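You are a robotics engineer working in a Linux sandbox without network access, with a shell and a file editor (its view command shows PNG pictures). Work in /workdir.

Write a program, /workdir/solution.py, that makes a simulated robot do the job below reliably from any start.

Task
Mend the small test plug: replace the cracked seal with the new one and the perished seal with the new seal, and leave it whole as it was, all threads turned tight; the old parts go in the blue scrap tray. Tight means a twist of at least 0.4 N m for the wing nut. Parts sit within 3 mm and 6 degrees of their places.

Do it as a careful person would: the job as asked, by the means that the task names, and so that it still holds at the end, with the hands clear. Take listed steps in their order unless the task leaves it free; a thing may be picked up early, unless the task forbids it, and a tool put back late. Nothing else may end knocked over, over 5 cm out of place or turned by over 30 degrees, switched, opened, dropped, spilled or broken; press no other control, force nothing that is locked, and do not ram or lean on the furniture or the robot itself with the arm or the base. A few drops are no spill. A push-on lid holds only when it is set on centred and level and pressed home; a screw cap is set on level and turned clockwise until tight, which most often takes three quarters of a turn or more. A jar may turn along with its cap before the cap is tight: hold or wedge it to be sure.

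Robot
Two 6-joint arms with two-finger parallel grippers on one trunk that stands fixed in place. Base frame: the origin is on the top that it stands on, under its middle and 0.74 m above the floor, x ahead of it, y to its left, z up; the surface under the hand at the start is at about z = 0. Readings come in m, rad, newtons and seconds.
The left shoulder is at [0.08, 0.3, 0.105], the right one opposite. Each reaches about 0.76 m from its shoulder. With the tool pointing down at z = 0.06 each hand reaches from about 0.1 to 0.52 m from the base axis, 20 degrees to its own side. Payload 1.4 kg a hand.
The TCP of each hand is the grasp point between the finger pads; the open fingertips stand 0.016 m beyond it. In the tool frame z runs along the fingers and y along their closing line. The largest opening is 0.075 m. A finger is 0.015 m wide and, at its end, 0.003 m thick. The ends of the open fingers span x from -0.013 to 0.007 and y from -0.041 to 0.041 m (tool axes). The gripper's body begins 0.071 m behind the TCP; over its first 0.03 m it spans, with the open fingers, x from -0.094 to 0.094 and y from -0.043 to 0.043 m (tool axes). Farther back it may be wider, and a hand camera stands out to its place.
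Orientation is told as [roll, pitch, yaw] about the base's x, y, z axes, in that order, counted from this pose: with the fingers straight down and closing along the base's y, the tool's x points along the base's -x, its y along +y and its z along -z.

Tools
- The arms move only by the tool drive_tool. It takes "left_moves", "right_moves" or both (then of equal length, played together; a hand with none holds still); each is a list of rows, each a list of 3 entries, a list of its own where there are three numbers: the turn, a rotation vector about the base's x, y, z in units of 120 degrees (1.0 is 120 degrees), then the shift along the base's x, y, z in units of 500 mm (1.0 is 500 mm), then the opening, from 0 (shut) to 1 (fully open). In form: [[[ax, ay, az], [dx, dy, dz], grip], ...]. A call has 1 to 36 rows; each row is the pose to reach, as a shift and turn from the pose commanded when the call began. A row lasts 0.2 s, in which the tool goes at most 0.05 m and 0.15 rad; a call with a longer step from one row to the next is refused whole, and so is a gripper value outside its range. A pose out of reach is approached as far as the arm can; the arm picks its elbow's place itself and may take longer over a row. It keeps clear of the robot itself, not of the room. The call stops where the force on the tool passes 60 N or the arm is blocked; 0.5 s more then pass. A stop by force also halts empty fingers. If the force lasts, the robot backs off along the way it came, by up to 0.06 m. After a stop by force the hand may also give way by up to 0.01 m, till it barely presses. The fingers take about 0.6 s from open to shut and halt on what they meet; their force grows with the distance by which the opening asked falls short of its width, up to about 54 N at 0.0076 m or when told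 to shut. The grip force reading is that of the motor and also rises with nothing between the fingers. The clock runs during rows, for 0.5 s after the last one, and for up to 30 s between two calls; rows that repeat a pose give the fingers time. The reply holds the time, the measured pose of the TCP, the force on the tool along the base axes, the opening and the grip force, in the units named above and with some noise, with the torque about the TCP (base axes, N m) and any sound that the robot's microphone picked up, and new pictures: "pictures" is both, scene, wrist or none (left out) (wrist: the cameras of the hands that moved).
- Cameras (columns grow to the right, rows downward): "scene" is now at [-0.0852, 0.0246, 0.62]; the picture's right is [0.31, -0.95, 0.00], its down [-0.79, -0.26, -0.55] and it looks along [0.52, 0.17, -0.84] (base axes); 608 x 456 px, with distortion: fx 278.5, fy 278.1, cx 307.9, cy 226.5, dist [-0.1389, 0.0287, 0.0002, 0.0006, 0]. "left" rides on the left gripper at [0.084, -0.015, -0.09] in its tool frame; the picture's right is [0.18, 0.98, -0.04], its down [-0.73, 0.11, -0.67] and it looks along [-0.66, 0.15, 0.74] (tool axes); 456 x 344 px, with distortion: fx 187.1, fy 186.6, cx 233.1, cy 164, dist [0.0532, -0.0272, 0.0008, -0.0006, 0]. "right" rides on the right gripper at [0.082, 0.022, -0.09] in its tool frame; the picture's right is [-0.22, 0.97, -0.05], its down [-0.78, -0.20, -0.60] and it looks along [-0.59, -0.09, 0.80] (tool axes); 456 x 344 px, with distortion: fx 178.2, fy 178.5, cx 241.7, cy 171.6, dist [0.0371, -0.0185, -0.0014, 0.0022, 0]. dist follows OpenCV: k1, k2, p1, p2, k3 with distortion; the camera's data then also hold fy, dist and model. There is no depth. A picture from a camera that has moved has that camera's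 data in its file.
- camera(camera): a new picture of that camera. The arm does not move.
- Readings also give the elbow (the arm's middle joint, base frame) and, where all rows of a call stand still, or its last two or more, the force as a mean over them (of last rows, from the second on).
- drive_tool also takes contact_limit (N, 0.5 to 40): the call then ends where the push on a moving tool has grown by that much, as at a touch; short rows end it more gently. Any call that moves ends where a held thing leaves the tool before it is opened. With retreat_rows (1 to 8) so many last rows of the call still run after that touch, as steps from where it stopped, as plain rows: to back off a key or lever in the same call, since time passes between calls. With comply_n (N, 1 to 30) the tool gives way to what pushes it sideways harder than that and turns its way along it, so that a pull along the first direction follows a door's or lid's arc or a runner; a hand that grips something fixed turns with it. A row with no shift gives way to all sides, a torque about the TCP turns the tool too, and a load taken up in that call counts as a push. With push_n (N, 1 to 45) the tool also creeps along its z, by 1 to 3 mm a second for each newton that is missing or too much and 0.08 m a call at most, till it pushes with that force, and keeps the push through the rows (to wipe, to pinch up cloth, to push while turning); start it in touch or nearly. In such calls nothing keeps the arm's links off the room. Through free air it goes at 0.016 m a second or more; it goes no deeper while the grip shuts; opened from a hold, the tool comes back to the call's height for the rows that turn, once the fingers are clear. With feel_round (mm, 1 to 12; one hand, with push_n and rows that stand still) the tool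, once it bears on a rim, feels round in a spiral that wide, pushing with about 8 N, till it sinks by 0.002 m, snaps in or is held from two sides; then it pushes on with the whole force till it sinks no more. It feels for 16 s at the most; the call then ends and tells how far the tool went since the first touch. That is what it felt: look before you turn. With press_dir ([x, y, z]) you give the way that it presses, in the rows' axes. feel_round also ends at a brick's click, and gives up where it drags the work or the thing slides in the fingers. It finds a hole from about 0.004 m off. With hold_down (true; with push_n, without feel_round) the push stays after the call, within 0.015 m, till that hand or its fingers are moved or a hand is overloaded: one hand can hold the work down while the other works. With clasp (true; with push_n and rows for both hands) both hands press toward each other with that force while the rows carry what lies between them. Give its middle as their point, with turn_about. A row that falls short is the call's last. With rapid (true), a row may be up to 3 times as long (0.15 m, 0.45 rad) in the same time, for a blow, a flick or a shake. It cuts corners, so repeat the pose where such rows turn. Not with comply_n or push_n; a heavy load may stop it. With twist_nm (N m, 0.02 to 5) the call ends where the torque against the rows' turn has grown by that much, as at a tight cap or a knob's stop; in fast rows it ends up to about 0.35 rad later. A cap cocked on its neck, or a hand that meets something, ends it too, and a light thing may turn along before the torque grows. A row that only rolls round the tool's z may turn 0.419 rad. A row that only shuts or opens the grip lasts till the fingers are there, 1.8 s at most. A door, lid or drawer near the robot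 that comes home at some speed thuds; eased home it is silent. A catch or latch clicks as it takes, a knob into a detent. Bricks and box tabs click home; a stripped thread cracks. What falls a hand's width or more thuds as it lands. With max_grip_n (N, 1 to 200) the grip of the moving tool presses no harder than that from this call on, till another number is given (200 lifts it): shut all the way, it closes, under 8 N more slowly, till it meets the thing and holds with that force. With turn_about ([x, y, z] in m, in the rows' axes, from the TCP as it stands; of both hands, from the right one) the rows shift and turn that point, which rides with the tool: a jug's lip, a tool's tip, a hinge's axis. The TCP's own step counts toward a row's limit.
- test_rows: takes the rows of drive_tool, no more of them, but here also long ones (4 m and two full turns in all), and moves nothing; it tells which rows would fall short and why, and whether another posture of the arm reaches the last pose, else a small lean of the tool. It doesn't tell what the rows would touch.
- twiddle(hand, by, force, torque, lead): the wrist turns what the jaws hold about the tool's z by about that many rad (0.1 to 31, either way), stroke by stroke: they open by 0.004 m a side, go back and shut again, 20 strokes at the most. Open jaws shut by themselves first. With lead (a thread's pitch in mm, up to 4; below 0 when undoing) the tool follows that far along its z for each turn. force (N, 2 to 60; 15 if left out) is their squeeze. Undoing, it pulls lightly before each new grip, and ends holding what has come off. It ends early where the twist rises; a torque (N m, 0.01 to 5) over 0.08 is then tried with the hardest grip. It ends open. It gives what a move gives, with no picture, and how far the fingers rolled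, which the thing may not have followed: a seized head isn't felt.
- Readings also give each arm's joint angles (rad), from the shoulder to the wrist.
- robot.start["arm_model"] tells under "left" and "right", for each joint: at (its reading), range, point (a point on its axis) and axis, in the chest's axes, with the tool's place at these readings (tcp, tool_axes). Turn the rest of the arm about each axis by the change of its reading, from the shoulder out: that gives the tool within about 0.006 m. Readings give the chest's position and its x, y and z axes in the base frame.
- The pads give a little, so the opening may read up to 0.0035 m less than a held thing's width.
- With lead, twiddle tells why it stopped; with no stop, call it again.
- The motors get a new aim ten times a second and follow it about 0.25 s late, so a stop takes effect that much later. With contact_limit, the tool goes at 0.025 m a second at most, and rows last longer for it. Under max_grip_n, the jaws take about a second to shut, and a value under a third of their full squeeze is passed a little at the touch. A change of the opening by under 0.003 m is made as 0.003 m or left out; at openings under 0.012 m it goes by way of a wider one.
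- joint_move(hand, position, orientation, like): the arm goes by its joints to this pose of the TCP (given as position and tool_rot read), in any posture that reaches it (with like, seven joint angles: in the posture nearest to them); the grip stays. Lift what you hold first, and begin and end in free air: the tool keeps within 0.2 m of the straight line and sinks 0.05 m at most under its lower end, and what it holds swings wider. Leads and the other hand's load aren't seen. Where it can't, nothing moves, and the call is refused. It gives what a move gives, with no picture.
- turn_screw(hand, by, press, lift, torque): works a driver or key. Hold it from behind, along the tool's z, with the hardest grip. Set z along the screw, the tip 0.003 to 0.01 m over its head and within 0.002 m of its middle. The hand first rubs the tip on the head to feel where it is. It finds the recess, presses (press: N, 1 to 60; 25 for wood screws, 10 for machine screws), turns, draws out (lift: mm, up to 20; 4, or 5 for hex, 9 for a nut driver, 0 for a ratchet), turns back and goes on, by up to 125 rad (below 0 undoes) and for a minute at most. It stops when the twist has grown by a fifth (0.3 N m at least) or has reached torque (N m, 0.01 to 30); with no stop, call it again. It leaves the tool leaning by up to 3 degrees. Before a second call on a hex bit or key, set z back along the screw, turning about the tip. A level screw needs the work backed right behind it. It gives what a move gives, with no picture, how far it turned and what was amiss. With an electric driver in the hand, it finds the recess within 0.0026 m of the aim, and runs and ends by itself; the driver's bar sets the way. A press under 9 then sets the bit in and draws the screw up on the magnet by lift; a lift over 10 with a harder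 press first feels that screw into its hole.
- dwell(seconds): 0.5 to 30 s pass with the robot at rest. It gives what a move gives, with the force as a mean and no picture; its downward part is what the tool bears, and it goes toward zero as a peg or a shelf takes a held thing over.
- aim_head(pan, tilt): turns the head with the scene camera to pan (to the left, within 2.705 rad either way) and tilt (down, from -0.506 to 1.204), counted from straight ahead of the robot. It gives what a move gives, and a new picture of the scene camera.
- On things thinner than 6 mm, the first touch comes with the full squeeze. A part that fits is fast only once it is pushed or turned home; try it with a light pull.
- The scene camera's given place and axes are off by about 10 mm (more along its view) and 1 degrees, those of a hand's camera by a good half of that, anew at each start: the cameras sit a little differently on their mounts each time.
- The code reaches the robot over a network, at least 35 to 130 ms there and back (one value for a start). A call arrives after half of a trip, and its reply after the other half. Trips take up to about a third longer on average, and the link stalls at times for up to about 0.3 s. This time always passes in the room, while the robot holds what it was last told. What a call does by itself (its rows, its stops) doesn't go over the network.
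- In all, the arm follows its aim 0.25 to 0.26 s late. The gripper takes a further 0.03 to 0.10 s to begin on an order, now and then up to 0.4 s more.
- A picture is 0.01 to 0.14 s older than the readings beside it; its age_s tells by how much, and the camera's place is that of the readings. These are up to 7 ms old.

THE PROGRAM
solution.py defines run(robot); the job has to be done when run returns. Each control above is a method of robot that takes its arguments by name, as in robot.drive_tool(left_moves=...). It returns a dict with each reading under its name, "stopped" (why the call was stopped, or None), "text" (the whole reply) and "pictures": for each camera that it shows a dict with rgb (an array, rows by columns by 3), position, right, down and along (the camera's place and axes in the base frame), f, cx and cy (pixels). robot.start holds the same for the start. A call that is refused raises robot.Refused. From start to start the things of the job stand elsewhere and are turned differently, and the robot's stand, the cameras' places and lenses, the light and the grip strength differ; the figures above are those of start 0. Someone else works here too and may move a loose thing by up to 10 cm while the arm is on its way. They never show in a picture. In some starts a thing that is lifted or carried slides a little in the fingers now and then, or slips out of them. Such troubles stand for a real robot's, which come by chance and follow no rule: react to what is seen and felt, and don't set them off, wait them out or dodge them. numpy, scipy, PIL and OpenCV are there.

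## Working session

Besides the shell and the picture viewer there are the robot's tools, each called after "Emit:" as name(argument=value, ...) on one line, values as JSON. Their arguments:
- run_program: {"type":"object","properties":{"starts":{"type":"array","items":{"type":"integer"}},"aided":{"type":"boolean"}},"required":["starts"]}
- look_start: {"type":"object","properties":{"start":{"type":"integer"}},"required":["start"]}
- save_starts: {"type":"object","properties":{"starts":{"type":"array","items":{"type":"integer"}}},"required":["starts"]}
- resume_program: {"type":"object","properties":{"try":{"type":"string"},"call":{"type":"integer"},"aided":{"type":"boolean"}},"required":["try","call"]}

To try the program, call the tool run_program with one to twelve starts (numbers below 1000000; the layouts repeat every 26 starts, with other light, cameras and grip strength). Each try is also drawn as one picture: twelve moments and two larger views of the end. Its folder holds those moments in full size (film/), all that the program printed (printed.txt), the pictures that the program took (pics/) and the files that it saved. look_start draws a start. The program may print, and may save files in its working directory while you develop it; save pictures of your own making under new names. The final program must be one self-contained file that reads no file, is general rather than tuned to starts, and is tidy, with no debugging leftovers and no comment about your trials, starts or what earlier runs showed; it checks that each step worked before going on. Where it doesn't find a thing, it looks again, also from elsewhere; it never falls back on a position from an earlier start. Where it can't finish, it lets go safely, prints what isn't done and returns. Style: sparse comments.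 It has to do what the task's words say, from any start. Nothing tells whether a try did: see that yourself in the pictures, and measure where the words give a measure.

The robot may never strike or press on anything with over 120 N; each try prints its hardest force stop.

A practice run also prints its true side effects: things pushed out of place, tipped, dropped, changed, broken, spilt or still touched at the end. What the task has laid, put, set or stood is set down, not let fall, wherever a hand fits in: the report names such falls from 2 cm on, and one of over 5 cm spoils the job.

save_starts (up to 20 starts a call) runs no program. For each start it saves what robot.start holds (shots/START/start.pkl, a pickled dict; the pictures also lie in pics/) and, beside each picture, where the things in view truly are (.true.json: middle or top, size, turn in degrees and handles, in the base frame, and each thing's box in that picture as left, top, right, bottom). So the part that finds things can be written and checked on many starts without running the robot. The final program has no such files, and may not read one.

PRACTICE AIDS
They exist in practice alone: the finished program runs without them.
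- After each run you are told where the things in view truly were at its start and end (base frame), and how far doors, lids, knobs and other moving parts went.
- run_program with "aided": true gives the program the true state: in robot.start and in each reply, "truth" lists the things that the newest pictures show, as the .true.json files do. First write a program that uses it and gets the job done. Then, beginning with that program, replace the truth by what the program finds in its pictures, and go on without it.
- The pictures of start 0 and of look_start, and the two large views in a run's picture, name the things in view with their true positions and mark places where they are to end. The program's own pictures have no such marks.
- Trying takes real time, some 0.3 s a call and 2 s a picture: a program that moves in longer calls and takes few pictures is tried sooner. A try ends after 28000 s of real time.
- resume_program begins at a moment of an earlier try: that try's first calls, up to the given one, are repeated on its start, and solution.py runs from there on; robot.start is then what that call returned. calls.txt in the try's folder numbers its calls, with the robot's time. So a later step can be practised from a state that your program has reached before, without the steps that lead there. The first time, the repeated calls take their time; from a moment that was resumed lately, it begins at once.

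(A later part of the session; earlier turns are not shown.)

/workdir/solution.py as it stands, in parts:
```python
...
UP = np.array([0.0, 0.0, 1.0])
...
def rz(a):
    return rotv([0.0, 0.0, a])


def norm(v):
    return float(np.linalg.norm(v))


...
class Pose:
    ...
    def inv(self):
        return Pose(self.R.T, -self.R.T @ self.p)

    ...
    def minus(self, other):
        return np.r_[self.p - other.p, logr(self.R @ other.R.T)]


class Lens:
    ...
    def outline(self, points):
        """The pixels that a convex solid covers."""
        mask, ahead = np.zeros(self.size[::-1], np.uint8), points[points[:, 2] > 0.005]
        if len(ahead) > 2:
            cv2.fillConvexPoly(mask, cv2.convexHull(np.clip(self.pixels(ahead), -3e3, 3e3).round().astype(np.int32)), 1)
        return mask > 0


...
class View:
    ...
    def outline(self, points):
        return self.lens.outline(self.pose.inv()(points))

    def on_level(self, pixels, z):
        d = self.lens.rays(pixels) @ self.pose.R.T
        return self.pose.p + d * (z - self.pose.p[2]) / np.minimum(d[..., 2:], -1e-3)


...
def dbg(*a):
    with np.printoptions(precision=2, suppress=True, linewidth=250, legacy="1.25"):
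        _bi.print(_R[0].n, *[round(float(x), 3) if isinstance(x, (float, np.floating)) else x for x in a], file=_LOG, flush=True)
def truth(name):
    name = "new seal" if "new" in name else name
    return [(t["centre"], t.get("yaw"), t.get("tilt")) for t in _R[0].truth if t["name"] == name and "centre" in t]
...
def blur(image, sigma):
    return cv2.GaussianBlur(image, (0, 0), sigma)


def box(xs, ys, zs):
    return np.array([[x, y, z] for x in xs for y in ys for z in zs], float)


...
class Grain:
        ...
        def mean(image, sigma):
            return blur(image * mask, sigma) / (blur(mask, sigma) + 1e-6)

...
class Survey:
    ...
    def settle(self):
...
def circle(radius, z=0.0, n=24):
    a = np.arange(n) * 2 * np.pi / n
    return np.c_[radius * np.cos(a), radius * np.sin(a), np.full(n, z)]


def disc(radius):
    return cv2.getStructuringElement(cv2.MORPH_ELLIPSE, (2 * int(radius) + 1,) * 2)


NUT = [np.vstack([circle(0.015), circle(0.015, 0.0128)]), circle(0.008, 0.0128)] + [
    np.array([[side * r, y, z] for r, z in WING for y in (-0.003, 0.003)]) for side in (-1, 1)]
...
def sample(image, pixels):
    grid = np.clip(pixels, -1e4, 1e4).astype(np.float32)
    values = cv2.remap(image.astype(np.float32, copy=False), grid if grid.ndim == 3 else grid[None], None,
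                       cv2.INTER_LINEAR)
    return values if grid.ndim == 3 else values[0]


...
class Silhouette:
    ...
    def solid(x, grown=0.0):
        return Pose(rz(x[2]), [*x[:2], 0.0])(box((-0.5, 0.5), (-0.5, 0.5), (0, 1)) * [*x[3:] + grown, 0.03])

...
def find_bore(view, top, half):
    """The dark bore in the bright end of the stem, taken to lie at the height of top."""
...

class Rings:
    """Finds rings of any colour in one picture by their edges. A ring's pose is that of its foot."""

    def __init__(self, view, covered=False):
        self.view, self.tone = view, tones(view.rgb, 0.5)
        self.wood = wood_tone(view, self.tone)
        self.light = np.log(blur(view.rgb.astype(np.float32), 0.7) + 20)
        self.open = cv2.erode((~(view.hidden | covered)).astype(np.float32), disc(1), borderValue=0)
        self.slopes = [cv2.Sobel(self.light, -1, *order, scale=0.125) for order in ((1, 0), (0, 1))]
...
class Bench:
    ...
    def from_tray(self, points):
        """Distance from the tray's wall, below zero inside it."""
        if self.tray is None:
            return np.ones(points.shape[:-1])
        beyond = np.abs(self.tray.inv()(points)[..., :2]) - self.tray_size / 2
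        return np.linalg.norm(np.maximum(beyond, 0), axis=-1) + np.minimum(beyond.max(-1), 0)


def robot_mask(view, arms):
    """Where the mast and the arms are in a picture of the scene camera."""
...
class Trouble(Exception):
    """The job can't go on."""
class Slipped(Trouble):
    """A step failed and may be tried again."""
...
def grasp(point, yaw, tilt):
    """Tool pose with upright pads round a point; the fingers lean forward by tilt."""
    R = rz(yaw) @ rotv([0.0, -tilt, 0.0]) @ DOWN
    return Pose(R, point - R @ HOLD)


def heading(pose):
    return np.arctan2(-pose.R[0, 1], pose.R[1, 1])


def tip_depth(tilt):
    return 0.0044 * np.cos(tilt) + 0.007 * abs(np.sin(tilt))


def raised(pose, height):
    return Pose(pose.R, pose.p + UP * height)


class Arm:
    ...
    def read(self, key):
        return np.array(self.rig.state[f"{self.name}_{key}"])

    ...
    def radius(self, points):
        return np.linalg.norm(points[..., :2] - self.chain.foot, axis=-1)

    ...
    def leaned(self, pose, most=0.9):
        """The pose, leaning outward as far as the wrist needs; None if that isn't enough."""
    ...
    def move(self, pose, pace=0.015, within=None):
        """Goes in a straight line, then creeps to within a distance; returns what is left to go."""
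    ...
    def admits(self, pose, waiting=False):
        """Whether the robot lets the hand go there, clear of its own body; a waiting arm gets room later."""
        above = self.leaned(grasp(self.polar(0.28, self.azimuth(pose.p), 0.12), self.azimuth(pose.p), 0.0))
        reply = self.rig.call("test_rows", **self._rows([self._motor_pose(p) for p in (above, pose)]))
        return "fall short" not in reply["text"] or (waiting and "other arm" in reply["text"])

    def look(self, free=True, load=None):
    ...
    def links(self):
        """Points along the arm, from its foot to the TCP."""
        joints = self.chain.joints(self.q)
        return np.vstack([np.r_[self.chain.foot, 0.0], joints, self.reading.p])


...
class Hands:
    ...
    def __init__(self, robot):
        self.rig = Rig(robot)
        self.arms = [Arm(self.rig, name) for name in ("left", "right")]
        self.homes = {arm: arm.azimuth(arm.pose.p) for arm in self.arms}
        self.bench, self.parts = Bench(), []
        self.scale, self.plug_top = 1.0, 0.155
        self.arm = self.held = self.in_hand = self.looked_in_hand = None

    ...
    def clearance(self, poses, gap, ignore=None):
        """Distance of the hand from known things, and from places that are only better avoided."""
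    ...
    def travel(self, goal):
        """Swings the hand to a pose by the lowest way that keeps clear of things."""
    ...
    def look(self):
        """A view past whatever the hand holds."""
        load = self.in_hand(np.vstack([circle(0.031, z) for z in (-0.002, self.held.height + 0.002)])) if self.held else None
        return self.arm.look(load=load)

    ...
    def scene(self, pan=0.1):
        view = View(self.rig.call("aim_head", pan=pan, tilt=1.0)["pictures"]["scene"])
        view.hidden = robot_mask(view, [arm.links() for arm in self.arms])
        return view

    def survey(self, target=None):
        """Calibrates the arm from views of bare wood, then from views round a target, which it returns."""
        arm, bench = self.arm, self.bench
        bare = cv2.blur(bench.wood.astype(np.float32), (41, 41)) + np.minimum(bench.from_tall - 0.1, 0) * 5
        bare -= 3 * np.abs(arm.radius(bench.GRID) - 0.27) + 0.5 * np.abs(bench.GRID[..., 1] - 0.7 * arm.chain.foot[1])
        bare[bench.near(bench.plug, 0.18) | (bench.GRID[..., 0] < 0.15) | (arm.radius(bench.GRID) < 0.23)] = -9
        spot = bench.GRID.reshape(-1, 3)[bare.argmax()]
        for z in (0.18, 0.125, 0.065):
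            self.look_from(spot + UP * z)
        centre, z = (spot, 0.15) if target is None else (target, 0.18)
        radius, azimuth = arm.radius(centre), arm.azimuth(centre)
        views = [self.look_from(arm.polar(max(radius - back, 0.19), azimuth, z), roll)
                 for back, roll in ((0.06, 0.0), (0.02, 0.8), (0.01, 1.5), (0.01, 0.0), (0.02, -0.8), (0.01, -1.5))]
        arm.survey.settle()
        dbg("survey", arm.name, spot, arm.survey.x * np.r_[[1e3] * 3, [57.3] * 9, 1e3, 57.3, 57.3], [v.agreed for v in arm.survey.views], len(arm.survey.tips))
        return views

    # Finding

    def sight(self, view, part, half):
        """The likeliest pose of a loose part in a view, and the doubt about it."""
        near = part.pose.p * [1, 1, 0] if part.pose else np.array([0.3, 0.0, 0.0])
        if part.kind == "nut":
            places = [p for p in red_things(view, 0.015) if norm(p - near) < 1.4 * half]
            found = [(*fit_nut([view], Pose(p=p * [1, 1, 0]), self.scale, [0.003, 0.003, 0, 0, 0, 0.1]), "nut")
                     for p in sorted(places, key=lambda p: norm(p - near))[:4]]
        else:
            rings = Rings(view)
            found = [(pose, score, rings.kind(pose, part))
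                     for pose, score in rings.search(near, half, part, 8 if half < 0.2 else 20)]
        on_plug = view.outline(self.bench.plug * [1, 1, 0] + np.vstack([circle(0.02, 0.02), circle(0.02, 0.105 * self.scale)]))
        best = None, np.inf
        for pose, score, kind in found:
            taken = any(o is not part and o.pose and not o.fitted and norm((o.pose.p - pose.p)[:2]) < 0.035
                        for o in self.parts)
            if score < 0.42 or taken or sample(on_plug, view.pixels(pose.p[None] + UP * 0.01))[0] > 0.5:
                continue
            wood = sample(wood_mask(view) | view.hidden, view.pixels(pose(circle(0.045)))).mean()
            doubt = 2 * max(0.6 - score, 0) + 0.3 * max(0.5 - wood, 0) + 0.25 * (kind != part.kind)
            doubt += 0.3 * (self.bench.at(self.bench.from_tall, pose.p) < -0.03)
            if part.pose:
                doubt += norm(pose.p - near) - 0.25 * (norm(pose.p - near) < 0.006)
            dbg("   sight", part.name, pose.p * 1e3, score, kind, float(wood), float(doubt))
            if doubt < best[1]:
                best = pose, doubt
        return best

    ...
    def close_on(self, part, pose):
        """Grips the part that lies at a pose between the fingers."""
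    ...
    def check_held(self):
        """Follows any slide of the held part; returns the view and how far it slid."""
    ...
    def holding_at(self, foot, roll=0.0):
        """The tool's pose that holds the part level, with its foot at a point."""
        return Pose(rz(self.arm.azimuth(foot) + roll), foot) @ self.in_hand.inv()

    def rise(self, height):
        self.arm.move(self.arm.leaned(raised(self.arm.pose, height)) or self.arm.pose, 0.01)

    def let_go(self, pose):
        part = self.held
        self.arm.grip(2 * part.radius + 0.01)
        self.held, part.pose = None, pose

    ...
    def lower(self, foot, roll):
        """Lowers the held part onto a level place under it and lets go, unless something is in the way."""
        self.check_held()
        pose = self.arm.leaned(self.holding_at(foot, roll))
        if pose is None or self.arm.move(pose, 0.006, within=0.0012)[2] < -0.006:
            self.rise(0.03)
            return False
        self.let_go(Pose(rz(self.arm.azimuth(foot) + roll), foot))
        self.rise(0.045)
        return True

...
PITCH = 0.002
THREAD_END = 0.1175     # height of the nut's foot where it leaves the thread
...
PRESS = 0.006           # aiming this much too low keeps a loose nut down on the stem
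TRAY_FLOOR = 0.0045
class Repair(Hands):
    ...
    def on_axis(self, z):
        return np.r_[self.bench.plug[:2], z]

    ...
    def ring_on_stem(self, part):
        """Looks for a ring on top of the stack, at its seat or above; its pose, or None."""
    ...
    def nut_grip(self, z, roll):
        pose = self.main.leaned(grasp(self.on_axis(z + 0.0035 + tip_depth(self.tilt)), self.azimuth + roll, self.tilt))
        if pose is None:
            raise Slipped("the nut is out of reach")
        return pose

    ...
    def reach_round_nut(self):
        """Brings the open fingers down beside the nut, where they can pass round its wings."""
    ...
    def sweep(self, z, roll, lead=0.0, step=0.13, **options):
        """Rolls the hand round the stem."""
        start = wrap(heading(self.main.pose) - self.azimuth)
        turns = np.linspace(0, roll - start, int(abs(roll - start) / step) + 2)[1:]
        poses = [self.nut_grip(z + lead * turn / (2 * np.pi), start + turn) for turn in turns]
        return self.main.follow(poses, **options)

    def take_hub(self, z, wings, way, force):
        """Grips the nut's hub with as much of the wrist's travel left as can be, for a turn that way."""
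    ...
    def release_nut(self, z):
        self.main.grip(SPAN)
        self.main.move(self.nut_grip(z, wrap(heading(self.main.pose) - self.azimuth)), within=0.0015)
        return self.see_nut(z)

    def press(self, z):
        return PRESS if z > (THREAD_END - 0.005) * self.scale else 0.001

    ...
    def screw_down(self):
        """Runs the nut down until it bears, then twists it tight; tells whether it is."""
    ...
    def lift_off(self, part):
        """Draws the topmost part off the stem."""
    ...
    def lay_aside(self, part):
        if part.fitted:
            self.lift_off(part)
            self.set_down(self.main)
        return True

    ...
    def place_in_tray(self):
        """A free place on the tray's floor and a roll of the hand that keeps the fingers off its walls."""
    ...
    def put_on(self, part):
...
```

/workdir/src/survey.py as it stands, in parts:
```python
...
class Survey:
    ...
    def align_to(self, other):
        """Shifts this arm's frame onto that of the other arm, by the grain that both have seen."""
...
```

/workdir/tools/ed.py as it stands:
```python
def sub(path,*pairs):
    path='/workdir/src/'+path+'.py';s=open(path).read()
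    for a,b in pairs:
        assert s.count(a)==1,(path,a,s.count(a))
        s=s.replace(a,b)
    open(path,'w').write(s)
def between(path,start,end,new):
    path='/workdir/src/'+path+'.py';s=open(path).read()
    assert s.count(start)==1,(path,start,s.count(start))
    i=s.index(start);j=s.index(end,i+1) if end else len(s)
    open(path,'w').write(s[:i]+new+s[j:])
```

```bash
cd /workdir && cat src/job.py
```

```text
from hands import *


PITCH = 0.002
THREAD_END = 0.1175     # height of the nut's foot where it leaves the thread
TIGHT = 0.7             # N m
PRESS = 0.006           # aiming this much too low keeps a loose nut down on the stem
TRAY_FLOOR = 0.0045


class Repair(Hands):
    def __init__(self, robot):
        super().__init__(robot)
        self.main = self.nut = self.tilt = self.rolls = None

    def on_axis(self, z):
        return np.r_[self.bench.plug[:2], z]

    @property
    def azimuth(self):
        return self.main.azimuth(self.bench.plug)

    # Taking stock

    def find_plug(self):
        for arm in self.arms:
            above = arm.polar(max(arm.radius(arm.pose.p) - 0.04, 0.2), self.homes[arm], 0.18)
            arm.move(arm.leaned(grasp(above, self.homes[arm], 0.0)), 0.03)
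            arm.move(self.home(arm), 0.03)
        for pan in (0.1, 0.5, -0.3, 0.9, -0.7):
            view = self.scene(pan)
            self.bench.plug = spot_plug(view)
            if self.bench.plug is not None:
                self.bench.note_tray(view)
                self.bench.note_wood(view)
                self.bench.note_tall(view)
                return view
        raise Trouble("the test plug can't be found")

    def measure_stem(self, views):
        rough = self.bench.plug
        places = [min(found, key=lambda p: norm(p - rough)) for found in (red_things(v, STEM) for v in views) if found]
        if len(places) < 3:
            return None
        guess = Pose(p=np.r_[np.median(places, 0)[:2], 0.105])
        nut, fit = fit_nut(views, guess, 1.0, [0.008, 0.008, 0.005, 0, 0, 0.1])
        best = None, 3.0
        for z in np.arange(0.9, 1.11, 0.04) * STEM:
            bores = [find_bore(view, np.r_[nut.p[:2], z], 0.005)[0] for view in views]
            top, misses = meet([(view.pose.p, bore - view.pose.p) for view, bore in zip(views, bores)])
            agreement = (1 / (1 + (misses / 0.0007) ** 2)).sum() * (norm((top - nut.p)[:2]) < 0.004)
            if fit > 0.1 and agreement > best[1]:
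                best = top, agreement
        dbg("stem", best, nut.p * 1e3, fit)
        return best[0]

    def take_stock(self):
        overview, bench = self.find_plug(), self.bench
        self.arm = self.main = min(self.arms, key=lambda arm: arm.radius(bench.plug))
        top = self.measure_stem(self.survey(bench.plug))
        if top is None:
            top = self.measure_stem(self.survey(bench.plug))
        if top is None:
            raise Trouble("the plug's stem can't be made out")
        overview.pose.p += top - overview.on_level(overview.pixels(bench.plug), top[2])
        self.bench = bench = Bench()
        bench.plug, self.scale = top, top[2] / STEM
        bench.note_tray(*self.main.survey.views[::-1], overview)
        for view in self.main.survey.views:
            bench.note_wood(view)
        bench.note_tall(overview)

        stack = (("cracked seal", "old seal", 0.06), ("yellow spacer", "spacer", 0.0724),
                 ("perished seal", "old seal", 0.0824), ("pressure plate", "plate", 0.0949), ("wing nut", "nut", 0.1049))
        self.parts = [Part(*row, self.scale) for row in stack]
        self.nut = self.parts[-1]
        for name, seat in (("lower new seal", 0.06), ("upper new seal", 0.0824)):
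            part = Part(name, "new seal", seat, self.scale, fitted=False)
            for view in [overview] + self.main.survey.views[-6:]:
                pose, doubt = self.sight(view, part, 0.5)
                if doubt < 0.12:
                    part.pose = pose
                    break
            else:
                self.search(part)
            self.parts.append(part)
        if bench.tray is None:
            self.find_tray()

        self.use(self.main)
        above = self.on_axis(top[2] + 0.019)
        self.tilt = next((t for t in np.arange(0, 0.6, 0.04) if self.main.beyond(grasp(above, self.azimuth, t)) <= 0), None)
        if self.tilt is None:
            raise Trouble("the plug is out of reach")
        self.rolls = [next(roll for roll in side * np.arange(2.1, -1, -0.05)
                           if self.main.leaned(grasp(self.on_axis(top[2]), self.azimuth + roll + side * 0.04, 0.0), 0.4))
                      for side in (-1, 1)]
        dbg("stock", self.main.name, self.scale, self.tilt, self.rolls, bench.tray.p * 1e3)

    def find_tray(self):
        if not any(self.bench.note_tray(view) for view in self.outlooks(self.bench.tray and self.bench.tray.p)):
            raise Trouble("the scrap tray can't be found")

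    def follow_stem(self, view):
        """The plug has play in its socket, so its stem is sighted afresh."""
        top, contrast = find_bore(view, self.bench.plug, 0.004)
        dbg("   bore", (top - self.bench.plug) * 1e3, contrast)
        if contrast > 0.2 and norm(top - self.bench.plug) < 0.0035:
            self.bench.plug = self.bench.plug + 0.6 * (top - self.bench.plug)

    def ring_on_stem(self, part):
        """Looks for a ring on top of the stack, at its seat or above; its pose, or None."""
        self.use(self.main)
        top = self.bench.plug[2]
        self.main.grip(SPAN)
        view = self.look_from(self.on_axis(top + 0.018), 0.0, self.tilt)
        self.follow_stem(view)
        shaft = np.vstack([circle(0.0085 * self.scale, z) for z in (part.seat + part.height + 0.004, top)])
        rings = Rings(view, view.outline(self.on_axis(0.0) + shaft))
        fits = [rings.fit(Pose(p=self.on_axis(z)), part, [0.0006, 0.0006, 0, 0, 0, 0])
                for z in np.r_[part.seat, part.seat - 0.0112 * self.scale, np.arange(part.seat + 0.005, top, 0.004)]]
        scores = [score - 30 * max(norm((pose.p - self.bench.plug)[:2]) - 0.002, 0) for pose, score in fits]
        scores[0] += 0.02
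        best = int(np.argmax(scores))
        dbg("   on stem", part.name, np.array(scores[:4]), best, rings.kind(fits[best][0], part), (fits[best][0].p - self.bench.plug)[:2] * 1e3)
        return fits[best][0] if best != 1 and scores[best] > 0.4 else None

    # The nut

    def nut_grip(self, z, roll):
        pose = self.main.leaned(grasp(self.on_axis(z + 0.0035 + tip_depth(self.tilt)), self.azimuth + roll, self.tilt))
        if pose is None:
            raise Slipped("the nut is out of reach")
        return pose

    def see_nut(self, z):
        """Corrects the reckoned height of the nut; also gives the roll of the hand that matches its wings."""
        view = self.main.look()
        pose, fit = fit_nut([view], Pose(rz(self.azimuth), self.on_axis(z)), self.scale, [0, 0, 0.003, 0, 0, 0.1])
        pose, fit = fit_nut([view], pose, self.scale, [0.0005, 0.0005, 0, 0, 0, 0.03], any_turn=False)
        dbg("   nut", (pose.p - self.on_axis(self.nut.seat)) * 1e3, wrap(logr(pose.R)[2] - self.azimuth, np.pi) * 57.3, fit, truth("wing nut"))
        if fit < 0.1:
            raise Slipped("the wing nut isn't on the stem")
        z = np.clip(z, pose.p[2], pose.p[2] + 0.003)
        return np.clip(z, self.nut.seat, THREAD_END * self.scale), wrap(logr(pose.R)[2] - self.azimuth, np.pi)

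    def reach_round_nut(self):
        """Brings the open fingers down beside the nut, where they can pass round its wings."""
        self.use(self.main)
        self.main.grip(SPAN)
        self.plug_top = (THREAD_END + 0.032) * self.scale
        self.travel(grasp(self.on_axis(self.plug_top + 0.012), self.azimuth, self.tilt))
        self.main.move(self.nut_grip(self.plug_top - 0.003, 0.0), within=0.0015)
        z, _ = self.see_nut(self.nut.seat)
        self.main.move(self.nut_grip(z, 0.0), 0.008, within=0.001)
        return self.see_nut(z)

    def sweep(self, z, roll, lead=0.0, step=0.13, **options):
        """Rolls the hand round the stem."""
        start = wrap(heading(self.main.pose) - self.azimuth)
        turns = np.linspace(0, roll - start, int(abs(roll - start) / step) + 2)[1:]
        poses = [self.nut_grip(z + lead * turn / (2 * np.pi), start + turn) for turn in turns]
        return self.main.follow(poses, **options)

    def take_hub(self, z, wings, way, force):
        """Grips the nut's hub with as much of the wrist's travel left as can be, for a turn that way."""
        low, high = self.rolls
        roll = low - 0.2 + (wings - low + 0.2) % np.pi if way > 0 else high + 0.2 - (high + 0.2 - wings) % np.pi
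        roll = np.clip(roll, low, high)
        if self.sweep(z, roll):
            raise Slipped("the hand can't pass round the nut")
        self.main.move(self.nut_grip(z, roll), within=0.001)
        self.main.grip(0.0, force)
        if abs(self.main.gap - 2 * self.nut.radius) > 0.004:
            raise Slipped("the fingers missed the nut's hub")
        return roll

    def release_nut(self, z):
        self.main.grip(SPAN)
        self.main.move(self.nut_grip(z, wrap(heading(self.main.pose) - self.azimuth)), within=0.0015)
        return self.see_nut(z)

    def press(self, z):
        return PRESS if z > (THREAD_END - 0.005) * self.scale else 0.001

    def unscrew(self):
        """Runs the nut off its thread and keeps hold of it; returns its height."""
        arm, lead, end = self.main, PITCH * self.scale, THREAD_END * self.scale
        z, wings = self.reach_round_nut()
        to_go = 2 * np.pi * ((end - z) / lead + 1.0)
        for stroke in range(30):
            start = self.take_hub(z, wings, 1, 200.0 if z < self.nut.seat + 0.001 or stroke == 0 else 22.0)
            in_hand = arm.pose.inv() @ Pose(rz(self.azimuth + wings), self.on_axis(z))
            if self.sweep(z - self.press(z), np.pi / 2, lead):
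                raise Slipped("the nut won't turn")
            turned = np.pi / 2 - start
            z, to_go = min(z + lead * turned / (2 * np.pi), end), to_go - turned
            dbg("   run", z * 1e3, ((arm.pose @ in_hand).p - self.on_axis(z)) * 1e3, to_go, truth("wing nut"))
            if to_go < 0.5 or (z > end - 0.003 and (arm.pose @ in_hand).p[2] > z + 0.002):
                self.close_on(self.nut, Pose(rz(heading(arm.pose) + wings - start), self.on_axis(z)))
                return z
            z, wings = self.release_nut(z)
            to_go = max(to_go, 2 * np.pi * (end - z - 0.004) / lead)
        raise Trouble("the wing nut doesn't come off")

    def screw_down(self):
        """Runs the nut down until it bears, then twists it tight; tells whether it is."""
        arm, lead = self.main, PITCH * self.scale
        z, wings = self.reach_round_nut()
        bears, heights = False, []
        for _ in range(30):
            start = self.take_hub(z, wings, -1, 200.0 if bears else 22.0)
            if bears:
                tight = self.sweep(z - 0.001, max(start - 0.85, self.rolls[0]), step=0.025, twist_nm=TIGHT)
                dbg("   tighten", start, wrap(heading(arm.pose) - self.azimuth), tight, arm.read("torque"))
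                before, (z, wings) = wings, self.release_nut(z)
                if tight and "torque" in tight and abs(wrap(wings - before, np.pi)) < 0.06:
                    return True
                bears = bool(tight)
                continue
            stop = self.sweep(z - self.press(z), -np.pi / 2, lead, twist_nm=0.25)
            dbg("   run", start, wrap(heading(arm.pose) - self.azimuth), stop, arm.read("torque"))
            z, wings = self.release_nut(max(z - 0.5 * lead, self.nut.seat))
            bears = bool(stop) and z < self.nut.seat + 0.003
            heights.append(z)
            if len(heights) > 5 and z > max(heights[-6] - 0.002, self.nut.seat + 0.003):
                break
        return False

    # Taking apart and putting together

    def lift_off(self, part):
        """Draws the topmost part off the stem."""
        arm, top = self.main, self.bench.plug[2]
        if part is self.nut:
            z = self.unscrew()
        else:
            pose = self.ring_on_stem(part) or Pose(p=self.on_axis(part.seat))
            z = pose.p[2]
            arm.move(grasp(pose.p + UP * (0.0018 + tip_depth(self.tilt)), self.azimuth, self.tilt), within=0.0008)
            self.close_on(part, pose)
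        roll = heading(arm.pose @ self.in_hand) - self.azimuth
        down, part_way, off = (arm.leaned(self.holding_at(self.on_axis(height), roll))
                               for height in (z - PRESS, min(z + 0.011, top + 0.008), top + 0.009))
        if arm.move(part_way, 0.003)[2] > 0.008 or self.plug_follows(part, z):
            arm.move(down, 0.003)
            self.let_go(None)
            raise Slipped(f"the {part.name} is still fast")
        arm.move(off, 0.008, within=0.0015)
        self.check_held()
        part.fitted, self.plug_top = False, top

    def plug_follows(self, part, z):
        """Whether the whole plug rises out of its socket with a part that was gripped at height z."""
        view = self.main.look(free=False)
        lift = (view.tool @ self.in_hand).p[2] - z
        if part is not self.nut:
            stayed, risen = (find_bore(view, self.bench.plug + UP * rise, 0.002)[1] for rise in (0.0, lift))
        else:
            plate, nut = self.parts[3], view.tool @ self.in_hand
            rings = Rings(view, np.any([view.outline(nut(solid * self.scale * 1.15)) for solid in NUT], 0))
            stayed, risen = (rings.fit(Pose(p=self.on_axis(plate.seat + rise)), plate, [0.0002] * 2 + [0] * 4)[1]
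                             for rise in (0.0, lift))
        dbg("   follows", part.name, lift * 1e3, stayed, risen)
        return risen > stayed + 0.08

    def lay_aside(self, part):
        if part.fitted:
            self.lift_off(part)
            self.set_down(self.main)
        return True

    def scrap(self, part):
        bench = self.bench
        if not part.fitted and bench.from_tray(part.pose.p) < -0.015:
            return True
        arm = min(self.arms, key=lambda arm: max(arm.radius(bench.tray.p), 0.45) - 0.03 * (arm is self.main))
        if part.fitted:
            self.lift_off(part)
        else:
            self.pick_up(part, arm, [float(np.clip(3 * (arm.radius(bench.tray.p) - 0.45), 0, 0.3))])
        if self.arm is not arm:
            self.set_down(arm)
            return False
        for _ in range(4):
            self.look_into_tray()
            place = self.place_in_tray()
            if place is None:
                continue
            self.travel(raised(self.holding_at(*place), 0.045))
            view = self.look()
            if sample(wood_mask(view), view.pixels(place[0] + circle(0.036, 0.02))).mean() < 0.15 and self.lower(*place):
                if part not in self.look_into_tray():
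                    raise Slipped(f"the {part.name} isn't seen in the tray")
                return True
        self.set_down(self.main)
        return False

    def look_into_tray(self):
        """Sights the tray afresh; returns the old seals that are seen in it."""
        arm, bench = self.arm, self.bench
        scrapped = [part for part in self.parts if part.kind == "old seal" and not part.fitted
                    and part is not self.held and bench.from_tray(part.pose.p) < 0]
        for _ in range(3):
            before = bench.tray.p
            view = self.look_from(arm.polar(np.clip(arm.radius(before) - 0.04, 0.2, 0.5), arm.azimuth(before), 0.15))
            if not bench.note_tray(view):
                self.find_tray()
                self.use(arm)
            if norm(bench.tray.p - before) < 0.03:
                break
            for part in scrapped:
                part.pose = Pose(p=part.pose.p + bench.tray.p - before)
        rings = [pose for pose, score in Rings(view).search(bench.tray.p + UP * TRAY_FLOOR, 0.07, self.parts[0])
                 if score > 0.42 and bench.from_tray(pose.p) < -0.015]
        dbg("   in tray", bench.tray.p * 1e3, bench.tray_size * 1e3, [p.p * 1e3 for p in rings], truth("blue scrap tray"))
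        seen = []
        while rings and len(seen) < len(scrapped):
            part, pose = min(((part, pose) for part in scrapped if part not in seen for pose in rings),
                             key=lambda pair: norm(pair[0].pose.p - pair[1].p))
            part.pose = pose
            rings.remove(pose)
            seen.append(part)
        return seen

    def place_in_tray(self):
        """A free place on the tray's floor and a roll of the hand that keeps the fingers off its walls."""
        arm, bench = self.arm, self.bench
        options = []
        for spot in box(np.arange(-0.048, 0.05, 0.008), np.arange(-0.024, 0.025, 0.008), (TRAY_FLOOR,)):
            foot = bench.tray(spot)
            for roll in (0.0, 0.5, -0.5, 1.0, -1.0, 1.5, -1.5):
                hard, _ = self.clearance([self.holding_at(foot, roll)], 2 * self.held.radius + 0.01)
                cost = 0.1 * abs(roll) + 100 * max(0.012 - hard[0], 0) + 8 * max(arm.radius(foot) - 0.52, 0)
                cost += 10 * max(0.2 - arm.radius(foot), 0) + 30 * max(0.032 - abs(spot[0]), 0)
                options.append((cost, foot, roll))
        for cost, foot, roll in sorted(options, key=lambda option: option[0])[:240:2]:
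            pose = arm.leaned(self.holding_at(foot, roll), 0.35)
            if pose and arm.leaned(raised(pose, 0.045)) and arm.admits(pose):
                dbg("   tray", bench.tray.inv()(foot) * 1e3, roll, cost)
                return foot, roll
        return None

    def put_on(self, part):
        arm, top = self.main, self.bench.plug[2]
        if not part.fitted:
            if not self.pick_up(part, arm, [self.tilt]):
                self.set_down(arm)
                return False
            self.travel(self.holding_at(self.on_axis(top + 0.012)))
            view, _ = self.check_held()
            offset = arm.pose.p - view.tool.p

            def held_at(z):
                pose = arm.leaned(self.holding_at(self.on_axis(z) + offset), 0.15)
                if pose is None:
                    raise Slipped(f"the {part.name} hangs askew")
                return pose

            left = arm.move(held_at(top + 0.003), 0.004, within=0.0006)
            dbg("   over", part.name, offset * 1e3, left * 1e3)
            entry = THREAD_END * self.scale - 0.002 if part is self.nut else top - 0.012
            left = arm.move(held_at(entry), 0.003)
            slide = self.check_held()[1]
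            dbg("   entered", left * 1e3, slide * 1e3, truth(part.name), truth("test plug body"))
            if left[2] < -0.007 or slide > 0.004:
                raise Slipped(f"the {part.name} caught on the stem")
            if part is self.nut:
                for roll in (np.pi / 2, -np.pi / 2):
                    self.sweep(THREAD_END * self.scale - PRESS, roll)
            else:
                left = arm.move(held_at(part.seat), 0.008, within=0.0015)
                dbg("   down", left * 1e3)
            self.let_go(Pose(p=self.on_axis(0.0)))
            part.fitted = True
            self.leave_plug()
        return part is self.nut or self.seat(part)

    def seat(self, part):
        """Tells whether a ring lies on its seat; one that hangs on the stem is pushed down."""
        pose = self.ring_on_stem(part)
        if pose is None:
            raise Slipped(f"the {part.name} isn't on the stem")
        if pose.p[2] < part.seat + 0.003:
            return True
        self.main.grip(0.03 * self.scale)
        level = part.seat + part.height + tip_depth(self.tilt) - 0.004
        self.main.move(grasp(self.on_axis(self.bench.plug[2] + 0.018), self.azimuth, self.tilt), within=0.001)
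        self.main.follow([grasp(self.on_axis(level), self.azimuth, self.tilt)], pace=0.005, contact_limit=20.0)
        self.leave_plug()
        return False

    def tighten(self, nut):
        if not nut.fitted and not self.put_on(nut):
            return False
        tight = self.screw_down()
        self.leave_plug()
        if not tight:
            self.lay_aside(nut)
        return tight

    def leave_plug(self):
        """Draws the hand straight up if it is round the plug."""
        hold = self.arm.pose(HOLD)
        if norm((hold - self.bench.plug)[:2]) < 0.03:
            if not self.held:
                self.arm.grip(SPAN)
            nut_on = self.nut.fitted and not self.held
            self.plug_top = (THREAD_END + 0.032) * self.scale if nut_on else self.bench.plug[2]
            self.rise(max(self.plug_top + 0.018 - hold[2], 0.0))

    def recover(self, part):
        """After a failed step: frees the hand and finds out where the part now is."""
        self.leave_plug()
        if self.held:
            self.check_held()
            part.fitted = False
            self.set_down(self.arm)
            return
        self.rise(max(0.06 - self.arm.pose.p[2], 0.0))
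        if part is self.nut:
            try:
                self.reach_round_nut()
                part.fitted = True
            except Slipped:
                part.fitted = False
            self.leave_plug()
        else:
            part.fitted = self.ring_on_stem(part) is not None
        if not part.fitted:
            self.search(part)

    def insist(self, step, part):
        failure = None
        for _ in range(10):
            try:
                if failure:
                    self.recover(part)
                    failure = None
                if step(part):
                    return
            except Slipped as error:
                dbg("SLIPPED", error, truth(part.name))
                failure = error
        raise Trouble(str(failure or f"the {part.name} won't go where it belongs"))

    def steps(self):
        cracked, spacer, perished, plate, nut, lower, upper = self.parts
        return ([(self.scrap if part.soft else self.lay_aside, part) for part in (nut, plate, perished, spacer, cracked)]
                + [(self.put_on, part) for part in (lower, spacer, upper, plate, nut)] + [(self.tighten, nut)])

    def stand_clear(self):
        if self.arm is None:
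            return
        try:
            if self.nut:
                self.leave_plug()
            if self.held:
                self.set_down(self.arm)
            self.rest()
        except Trouble as error:
            print(f"The hand could not be drawn back: {error}.")


def run(robot):
    robot = Rec(robot)  # dbg
    repair, left = Repair(robot), None
    try:
        repair.take_stock()
        left = repair.steps()
        while left:
            dbg("STEP", left[0][0].__name__, left[0][1].name)
            repair.insist(*left[0])
            left.pop(0)
        print("The plug is mended and tight, and the old seals are in the scrap tray.")
    except (Trouble, robot.Refused) as error:
        undone = [f"{step.__name__.replace('_', ' ')} the {part.name}" for step, part in left or []]
        print(f"Stopped: {error}. Not done: {', '.join(undone) or 'the whole repair'}.")
    repair.stand_clear()
```

```bash
cd /workdir && cat tools/ed.py tools/tr.sh tools/rp2.py build.sh mk.sh && ls runs | tail -20 && sed -n 1,60p tools/ld.py
```

```text
def sub(path,*pairs):
    path='/workdir/src/'+path+'.py';s=open(path).read()
    for a,b in pairs:
        assert s.count(a)==1,(path,a,s.count(a))
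        s=s.replace(a,b)
    open(path,'w').write(s)
def between(path,start,end,new):
    path='/workdir/src/'+path+'.py';s=open(path).read()
    assert s.count(start)==1,(path,start,s.count(start))
    i=s.index(start);j=s.index(end,i+1) if end else len(s)
    open(path,'w').write(s[:i]+new+s[j:])
#!/bin/bash
# usage: tr.sh run [from] [to] [exclude-regex]
awk -v a=${2:-0} -v b=${3:-99999} '$1>=a && $1<=b' /workdir/runs/$1/trace.txt | grep -v -E "${4:-   sight|   nut|   held|   bore|   run|   closed|   over|   down}" | sed 's/; the commanded pose is now the measured one//; s/  */ /g' | cut -c1-${W:-170} | awk '{k=$2 $3 $4; if(k==l){n++; if(n<2)print} else {if(n>=2)print "   (+" n-1 ")"; n=0; print}; l=k}'
"""Replay of a logged run through the current code (a fake robot that returns the logged replies)."""
import sys,time;sys.path.insert(0,'/workdir/src');sys.path.insert(0,'/workdir/tools')
from ld import *
import builtins
builtins.dbg=lambda *a: print(*a)
builtins.truth=lambda n: None
from job import *
np.set_printoptions(precision=2,suppress=True,linewidth=200,legacy="1.25")
def toolpose(o,h): return Pose(Rotation.from_euler('xyz',o[h+'_tool_rot']).as_matrix()@DOWN,o[h+'_position'])
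def views(run,upto=10**9,only=None):
    """All hand views of a run, placed as in the run."""
    L=load(run);state={};S={};V={}
    for n,(name,kw,o,tag) in enumerate(L[:upto+1]):
        state.update({k:x for k,x in o.items() if k!='pictures'})
        if name=='aim_head':
            v=View(o['pictures']['scene']);v.o=dict(state);v.h='scene';V[n]=v
        if name!='camera': continue
        h=kw['camera']
        if h not in S:
            S[h]=Survey(Chain(state['arm_model'][h],np.array(state['chest position'])*UP),toolpose(state,h).inv()@camera_pose(o['pictures'][h]));continue
        s=S[h]
        if s.settled and only is not None and n not in only: continue
        v=View(o['pictures'][h]);v.q=np.array(state[h+'_joint angles'])[s.chain.use];v.gap=state[h+'_finger_gap'];v.o=dict(state);v.h=h
        v.hidden=hand_mask(v,s.mount,v.gap,.0015 if s.settled else .006)
        s.place(v);V[n]=v
        if len(s.views)==9 and not s.settled: s.settle()
    for v in V.values():
        if v.h!='scene': v.tool=v.pose@S[v.h].mount.inv()
    return L,S,V
def thing(o,name): return [t for t in o['truth'] if t['name']==name]
def stem_of(S,V,L):
    R=Repair.__new__(Repair);R.bench=Bench();h=[v.h for v in V.values() if v.h!='scene'][0]
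    R.bench.plug=np.r_[thing(L[0][2],'wing nut')[0]['centre'][:2],STEM]
    return R.measure_stem(S[h].views[-6:]),h
def crop(v,c,polys=(),w=70,h=55,k=3,im=None):
    c=np.round(c).astype(int);im=np.pad(v.rgb if im is None else im,((200,200),(200,200),(0,0)))
    im=cv2.resize(im[c[1]-h+200:c[1]+h+200,c[0]-w+200:c[0]+w+200],None,fx=k,fy=k,interpolation=cv2.INTER_CUBIC)
    for P,col in polys:
        px=((v.pixels(P)-c+[w,h]+.5)*k-.5)*16
        cv2.polylines(im,[cv2.convexHull(px.astype(np.int32))],True,col,1,cv2.LINE_AA,4)
    return im
#!/bin/bash
# usage: build.sh file...   (joins src files into solution.py)
cd /workdir/src; for f in "$@"; do grep -v -E '^from (geo|survey|see0|arm0|sight|arm|scene|job|hands) import' $f.py; done > ../solution.py
./build.sh geo dev survey sight scene arm hands job
008_start0
009_start0
009_start20
009_start23
009_start8
010_start0
010_start1
011_start1
011_start2
011_start3
011_start4
011_start5
011_start6
012_start1
012_start2
012_start4
013_start1
013_start15
013_start4
013_start8
import pickle,glob,numpy as np,cv2
def load(run):
    d=sorted(glob.glob(f'/workdir/runs/{run}*'))[0] if not run.startswith('/') else run
    L=[]
    with open(d+'/log.pkl','rb') as f:
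        while True:
            try: L.append(pickle.load(f))
            except (EOFError,pickle.UnpicklingError): break
    return L
def mosaic(ims,n,path,scale=1):
    ims=[cv2.resize(i,None,fx=scale,fy=scale,interpolation=cv2.INTER_CUBIC) if scale!=1 else i for i in ims]
    H=max(i.shape[0] for i in ims);W=max(i.shape[1] for i in ims)
    ims=[np.pad(i if i.ndim==3 else np.dstack([i]*3),((0,H-i.shape[0]),(0,W-i.shape[1]),(0,0))) for i in ims]
    while len(ims)%n: ims.append(np.zeros_like(ims[0]))
    cv2.imwrite(path,np.vstack([np.hstack(ims[i:i+n]) for i in range(0,len(ims),n)])[:,:,::-1])
def label(im,t):
    im=np.ascontiguousarray(im).copy()
    cv2.putText(im,str(t),(3,14),cv2.FONT_HERSHEY_SIMPLEX,.45,(0,0,0),3);cv2.putText(im,str(t),(3,14),cv2.FONT_HERSHEY_SIMPLEX,.45,(0,255,0),1);return im
def story(L,a,b,names,h):
    for n in range(a,min(b,len(L))):
        name,kw,o,_=L[n]
        if name in('test_rows',): continue
        T=[(t['centre'],t.get('yaw'),t.get('tilt')) for nm in names for t in o.get('truth',[]) if t['name']==nm]
        print(n,name[:5],len(kw.get(h+'_moves',[])),*([o[h+'_position'],o[h+'_tool_rot'],o[h+'_finger_gap'],o[h+'_finger_force'],o[h+'_ft_force']] if h+'_position' in o else []),*T,(o.get('stopped') or '')[:60])
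```

View /workdir/start0/pics/000_scene.png

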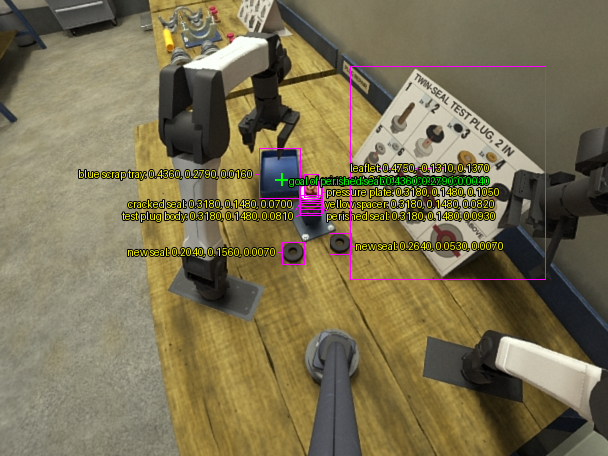

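```bash
cd /workdir && cat > /tmp/e.py <<'EOF'
import sys; sys.path.insert(0,'/workdir/tools')
from ed import *
sub('hands',
("""        self.scale, self.plug_top = 1.0, 0.155
""","""        self.scale, self.plug_top, self.scene_shift = 1.0, 0.155, np.zeros(3)
"""),
("""        view.hidden = robot_mask(view, [arm.links() for arm in self.arms])
""","""        view.hidden = robot_mask(view, [arm.links() for arm in self.arms])
        view.pose.p += self.scene_shift
"""),
("""        arm.survey.settle()
""","""        arm.survey.settle()
        for other in self.arms:
            if other is not arm and other.survey.settled:
                arm.survey.align_to(other.survey)
"""),
("doubt = 2 * max(0.6 - score, 0) + 0.3 * max(0.5 - wood, 0) + 0.25 * (kind != part.kind)",
 "doubt = 1.5 * max(0.6 - score, 0) + 0.3 * max(0.5 - wood, 0) + 0.13 * (kind != part.kind)"),
)
sub('job',
("THREAD_END = 0.1175     # height of the nut's foot where it leaves the thread\n",
 "LOOSE = 0.1155          # a nut whose foot is higher than this may be off its thread\n"),
("        self.main = self.nut = self.tilt = self.rolls = None\n",
 "        self.main = self.nut = self.tilt = self.rolls = self.thread_end = None\n"),
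("""        overview.pose.p += top - overview.on_level(overview.pixels(bench.plug), top[2])
""","""        self.scene_shift = top - overview.on_level(overview.pixels(bench.plug), top[2])
        overview.pose.p += self.scene_shift
"""),
("np.clip(z, self.nut.seat, THREAD_END * self.scale)","np.clip(z, self.nut.seat, self.bench.plug[2] - 0.002)"),
("""        self.plug_top = (THREAD_END + 0.032) * self.scale
        self.travel""","""        self.plug_top = self.bench.plug[2] + self.nut.height - 0.004
        self.travel"""),
("z > (THREAD_END - 0.005) * self.scale","z > (LOOSE - 0.003) * self.scale"),
("(THREAD_END + 0.032) * self.scale if nut_on else self.bench.plug[2]","self.bench.plug[2] + (self.nut.height - 0.004) * nut_on"),
)
between('job','    def unscrew(self):','    def screw_down(self):','''    def on_thread(self, z, roll):
        """Lifts the gripped nut a little and lowers it again; tells whether the plug came along."""
        arm = self.main
        before = arm.look(free=False)
        low = arm.pose.p[2]
        for height in (0.008, 0.012, 0.016):
            arm.move(self.nut_grip(z + height, roll), 0.004)
            if arm.pose.p[2] > low + 0.005:
                break
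        after = arm.look(free=False)
        lift = arm.pose.p[2] - low
        dbg("   lifted", z * 1e3, lift * 1e3, truth("wing nut"), truth("test plug body"))
        arm.move(self.nut_grip(z - PRESS, roll), 0.004)
        nut = Pose(rz(self.azimuth + roll), self.on_axis(z))
        carried = np.any([before.outline(nut(solid * self.scale)) for solid in NUT], 0) | before.hidden
        stack = self.on_axis(0.0) + np.vstack([circle(0.027, h) for h in (0.065, 0.105)]) * self.scale
        return lift < 0.003 or left_behind(before, after, stack, carried, lift) < 0.45

    def unscrew(self):
        """Runs the nut off its thread and keeps hold of it."""
        lead, top = PITCH * self.scale, self.bench.plug[2]
        z, wings = self.reach_round_nut()
        reckoned = z
        for stroke in range(30):
            start = self.take_hub(z, wings, 1, 200.0 if z < self.nut.seat + 0.001 or stroke == 0 else 22.0)
            if self.sweep(z - self.press(z), np.pi / 2, lead):
                raise Slipped("the nut won't turn")
            rise = lead * (np.pi / 2 - start) / (2 * np.pi)
            z, reckoned = min(z + rise, top - 0.002), reckoned + rise
            dbg("   run", z * 1e3, reckoned * 1e3, truth("wing nut"))
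            if max(z, reckoned) > LOOSE * self.scale - EARLY and not self.on_thread(z, np.pi / 2):
                self.close_on(self.nut, Pose(rz(heading(self.main.pose) + wings - start), self.on_axis(z)))
                self.thread_end = z
                return
            z, wings = self.release_nut(z)
        raise Trouble("the wing nut doesn't come off")

''')
between('job','    def lift_off(self, part):','    def lay_aside(self, part):','''    def lift_off(self, part):
        """Draws the topmost part off the stem."""
        arm, top = self.main, self.bench.plug[2]
        if part is self.nut:
            self.unscrew()
        else:
            self.loosen_ring(part)
        roll = heading(arm.pose @ self.in_hand) - self.azimuth
        arm.move(arm.leaned(self.holding_at(self.on_axis(top + 0.009), roll)), 0.006, within=0.0015)
        self.check_held()
        part.fitted, self.plug_top = False, top

    def loosen_ring(self, part):
        """Grips a ring and makes sure that the plug stays in its socket as the ring rises."""
        arm = self.main
        pose = self.ring_on_stem(part) or Pose(p=self.on_axis(part.seat))
        grip = grasp(pose.p + UP * (0.0018 + tip_depth(self.tilt)), self.azimuth, self.tilt)
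        arm.move(grip, within=0.0008)
        self.close_on(part, pose)
        lift = 0.011 - arm.move(raised(grip, 0.011), 0.003)[2]
        view = arm.look(free=False)
        stayed, risen = (find_bore(view, self.bench.plug + UP * rise, 0.002)[1] for rise in (0.0, lift))
        dbg("   follows", part.name, lift * 1e3, stayed, risen)
        if lift < 0.003 or risen > stayed + 0.08:
            arm.move(raised(grip, -PRESS), 0.003)
            self.let_go(None)
            raise Slipped(f"the {part.name} sticks to the plug")

''')
sub('job',
("""            entry = THREAD_END * self.scale - 0.002 if part is self.nut else top - 0.012
""","""            entry = self.thread_end if part is self.nut else top - 0.012
"""),
("""                for roll in (np.pi / 2, -np.pi / 2):
                    self.sweep(THREAD_END * self.scale - PRESS, roll)
""","""                self.start_thread()
"""),
("""    def seat(self, part):""","""    def start_thread(self):
        \"\"\"Turns the held nut back, so that it drops in, and then on, until the thread holds it.\"\"\"
        for deeper in (0.0, 0.003, 0.006):
            for roll in (np.pi / 2, -np.pi / 2):
                self.sweep(self.thread_end - PRESS - deeper, roll)
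            if self.on_thread(self.thread_end - 0.001, -np.pi / 2):
                return
        raise Slipped("the wing nut doesn't take the thread")

    def seat(self, part):"""),
("PITCH = 0.002\n","PITCH = 0.002\nEARLY = 0.003\n"),
)
between('job','    def place_in_tray(self):','    def put_on(self, part):','''    def place_in_tray(self):
        """A free place in the tray and a roll of the hand that keeps the fingers off its walls."""
        arm, bench = self.arm, self.bench
        spots = bench.tray(box(np.linspace(-0.044, 0.044, 9), np.linspace(-0.02, 0.02, 5), (TRAY_FLOOR,)))
        piles = [part.pose.p + UP * (part.height + 0.002) for part in self.scrapped()]
        options = []
        for foot in list(spots) + piles:
            for roll in (0.0, 0.7, -0.7, 1.4, -1.4):
                pose = self.laying_at(foot, roll)
                if pose is None:
                    continue
                under = next((part for part in self.scrapped() if foot[2] > part.height), None)
                hard = self.clearance([pose, raised(pose, 0.02)], 2 * self.held.radius + 0.01, under)[0].min()
                lean = np.arccos(min((pose @ self.in_hand).R[2, 2], 1.0))
                cost = 0.1 * abs(roll) + 100 * max(0.012 - hard, 0) + 3 * (hard < -0.002) + 2 * lean + 150 * foot[2]
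                cost += 10 * max(0.2 - arm.radius(foot), 0) + 30 * max(0.032 - abs(bench.tray.inv()(foot)[0]), 0)
                options.append((cost, foot, roll, pose))
        for cost, foot, roll, pose in sorted(options, key=lambda option: option[0])[:60]:
            if arm.leaned(raised(pose, 0.045), 0.3) and arm.admits(pose):
                dbg("   tray", bench.tray.inv()(foot) * 1e3, roll, cost, np.arccos(min((pose @ self.in_hand).R[2, 2], 1.0)))
                return foot, roll
        return None

''')
sub('job',
("""        scrapped = [part for part in self.parts if part.kind == "old seal" and not part.fitted
                    and part is not self.held and bench.from_tray(part.pose.p) < 0]
""","""        scrapped = self.scrapped()
"""),
("""    def look_into_tray(self):""","""    def scrapped(self):
        return [part for part in self.parts if part.kind == "old seal" and not part.fitted
                and part is not self.held and self.bench.from_tray(part.pose.p) < -0.01]

    def look_into_tray(self):"""),
("""        if not part.fitted and bench.from_tray(part.pose.p) < -0.015:
""","""        if part in self.scrapped():
"""),
("self.travel(raised(self.holding_at(*place), 0.045))","self.travel(raised(self.laying_at(*place), 0.045))"),
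)
sub('hands',
("""    def rise(self, height):""","""    def laying_at(self, foot, roll):
        \"\"\"The same for a place where the hand may have to lean; None if it is out of reach.\"\"\"
        level = self.holding_at(foot, roll)
        pose = self.arm.leaned(level, 0.45)
        if pose is None:
            return None
        return self.arm.leaned(raised(pose, 0.6 * self.held.radius * norm(pose.minus(level)[3:])))

    def rise(self, height):"""),
("        pose = self.arm.leaned(self.holding_at(foot, roll))\n        if pose is None or","        pose = self.laying_at(foot, roll)\n        if pose is None or"),
)
sub('sight',
("class Rings:","""def left_behind(before, after, solid, carried, lift):
    \"\"\"About 1 if a solid stood still while the camera was lifted, about 0 if it rose along.\"\"\"
    middle = solid.mean(0)
    flow = before.pixels(middle - UP * lift) - before.pixels(middle)
    pixels = np.argwhere(before.outline(solid))[:, ::-1]
    carried = cv2.dilate(carried.astype(np.uint8), disc(4))
    shares = np.linspace(-0.2, 1.5, 18)
    pixels = pixels[~np.any([sample(carried, pixels + share * flow) > 0 for share in shares], 0)]
    first, second = (np.log(blur(view.rgb.astype(np.float32), 0.8) + 20) for view in (before, after))
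    changes = [(sample(second, pixels + share * flow) - sample(first, pixels)).std() for share in shares]
    dbg("   flow", flow, len(pixels), np.array(changes[::2]), shares[np.argmin(changes)])
    return shares[np.argmin(changes)]


class Rings:"""))
EOF
python3 /tmp/e.py && grep -n THREAD_END src/*.py; bash mk.sh && python3 -c "import ast;ast.parse(open('/workdir/solution.py').read())"
```

```text
(no output)
```

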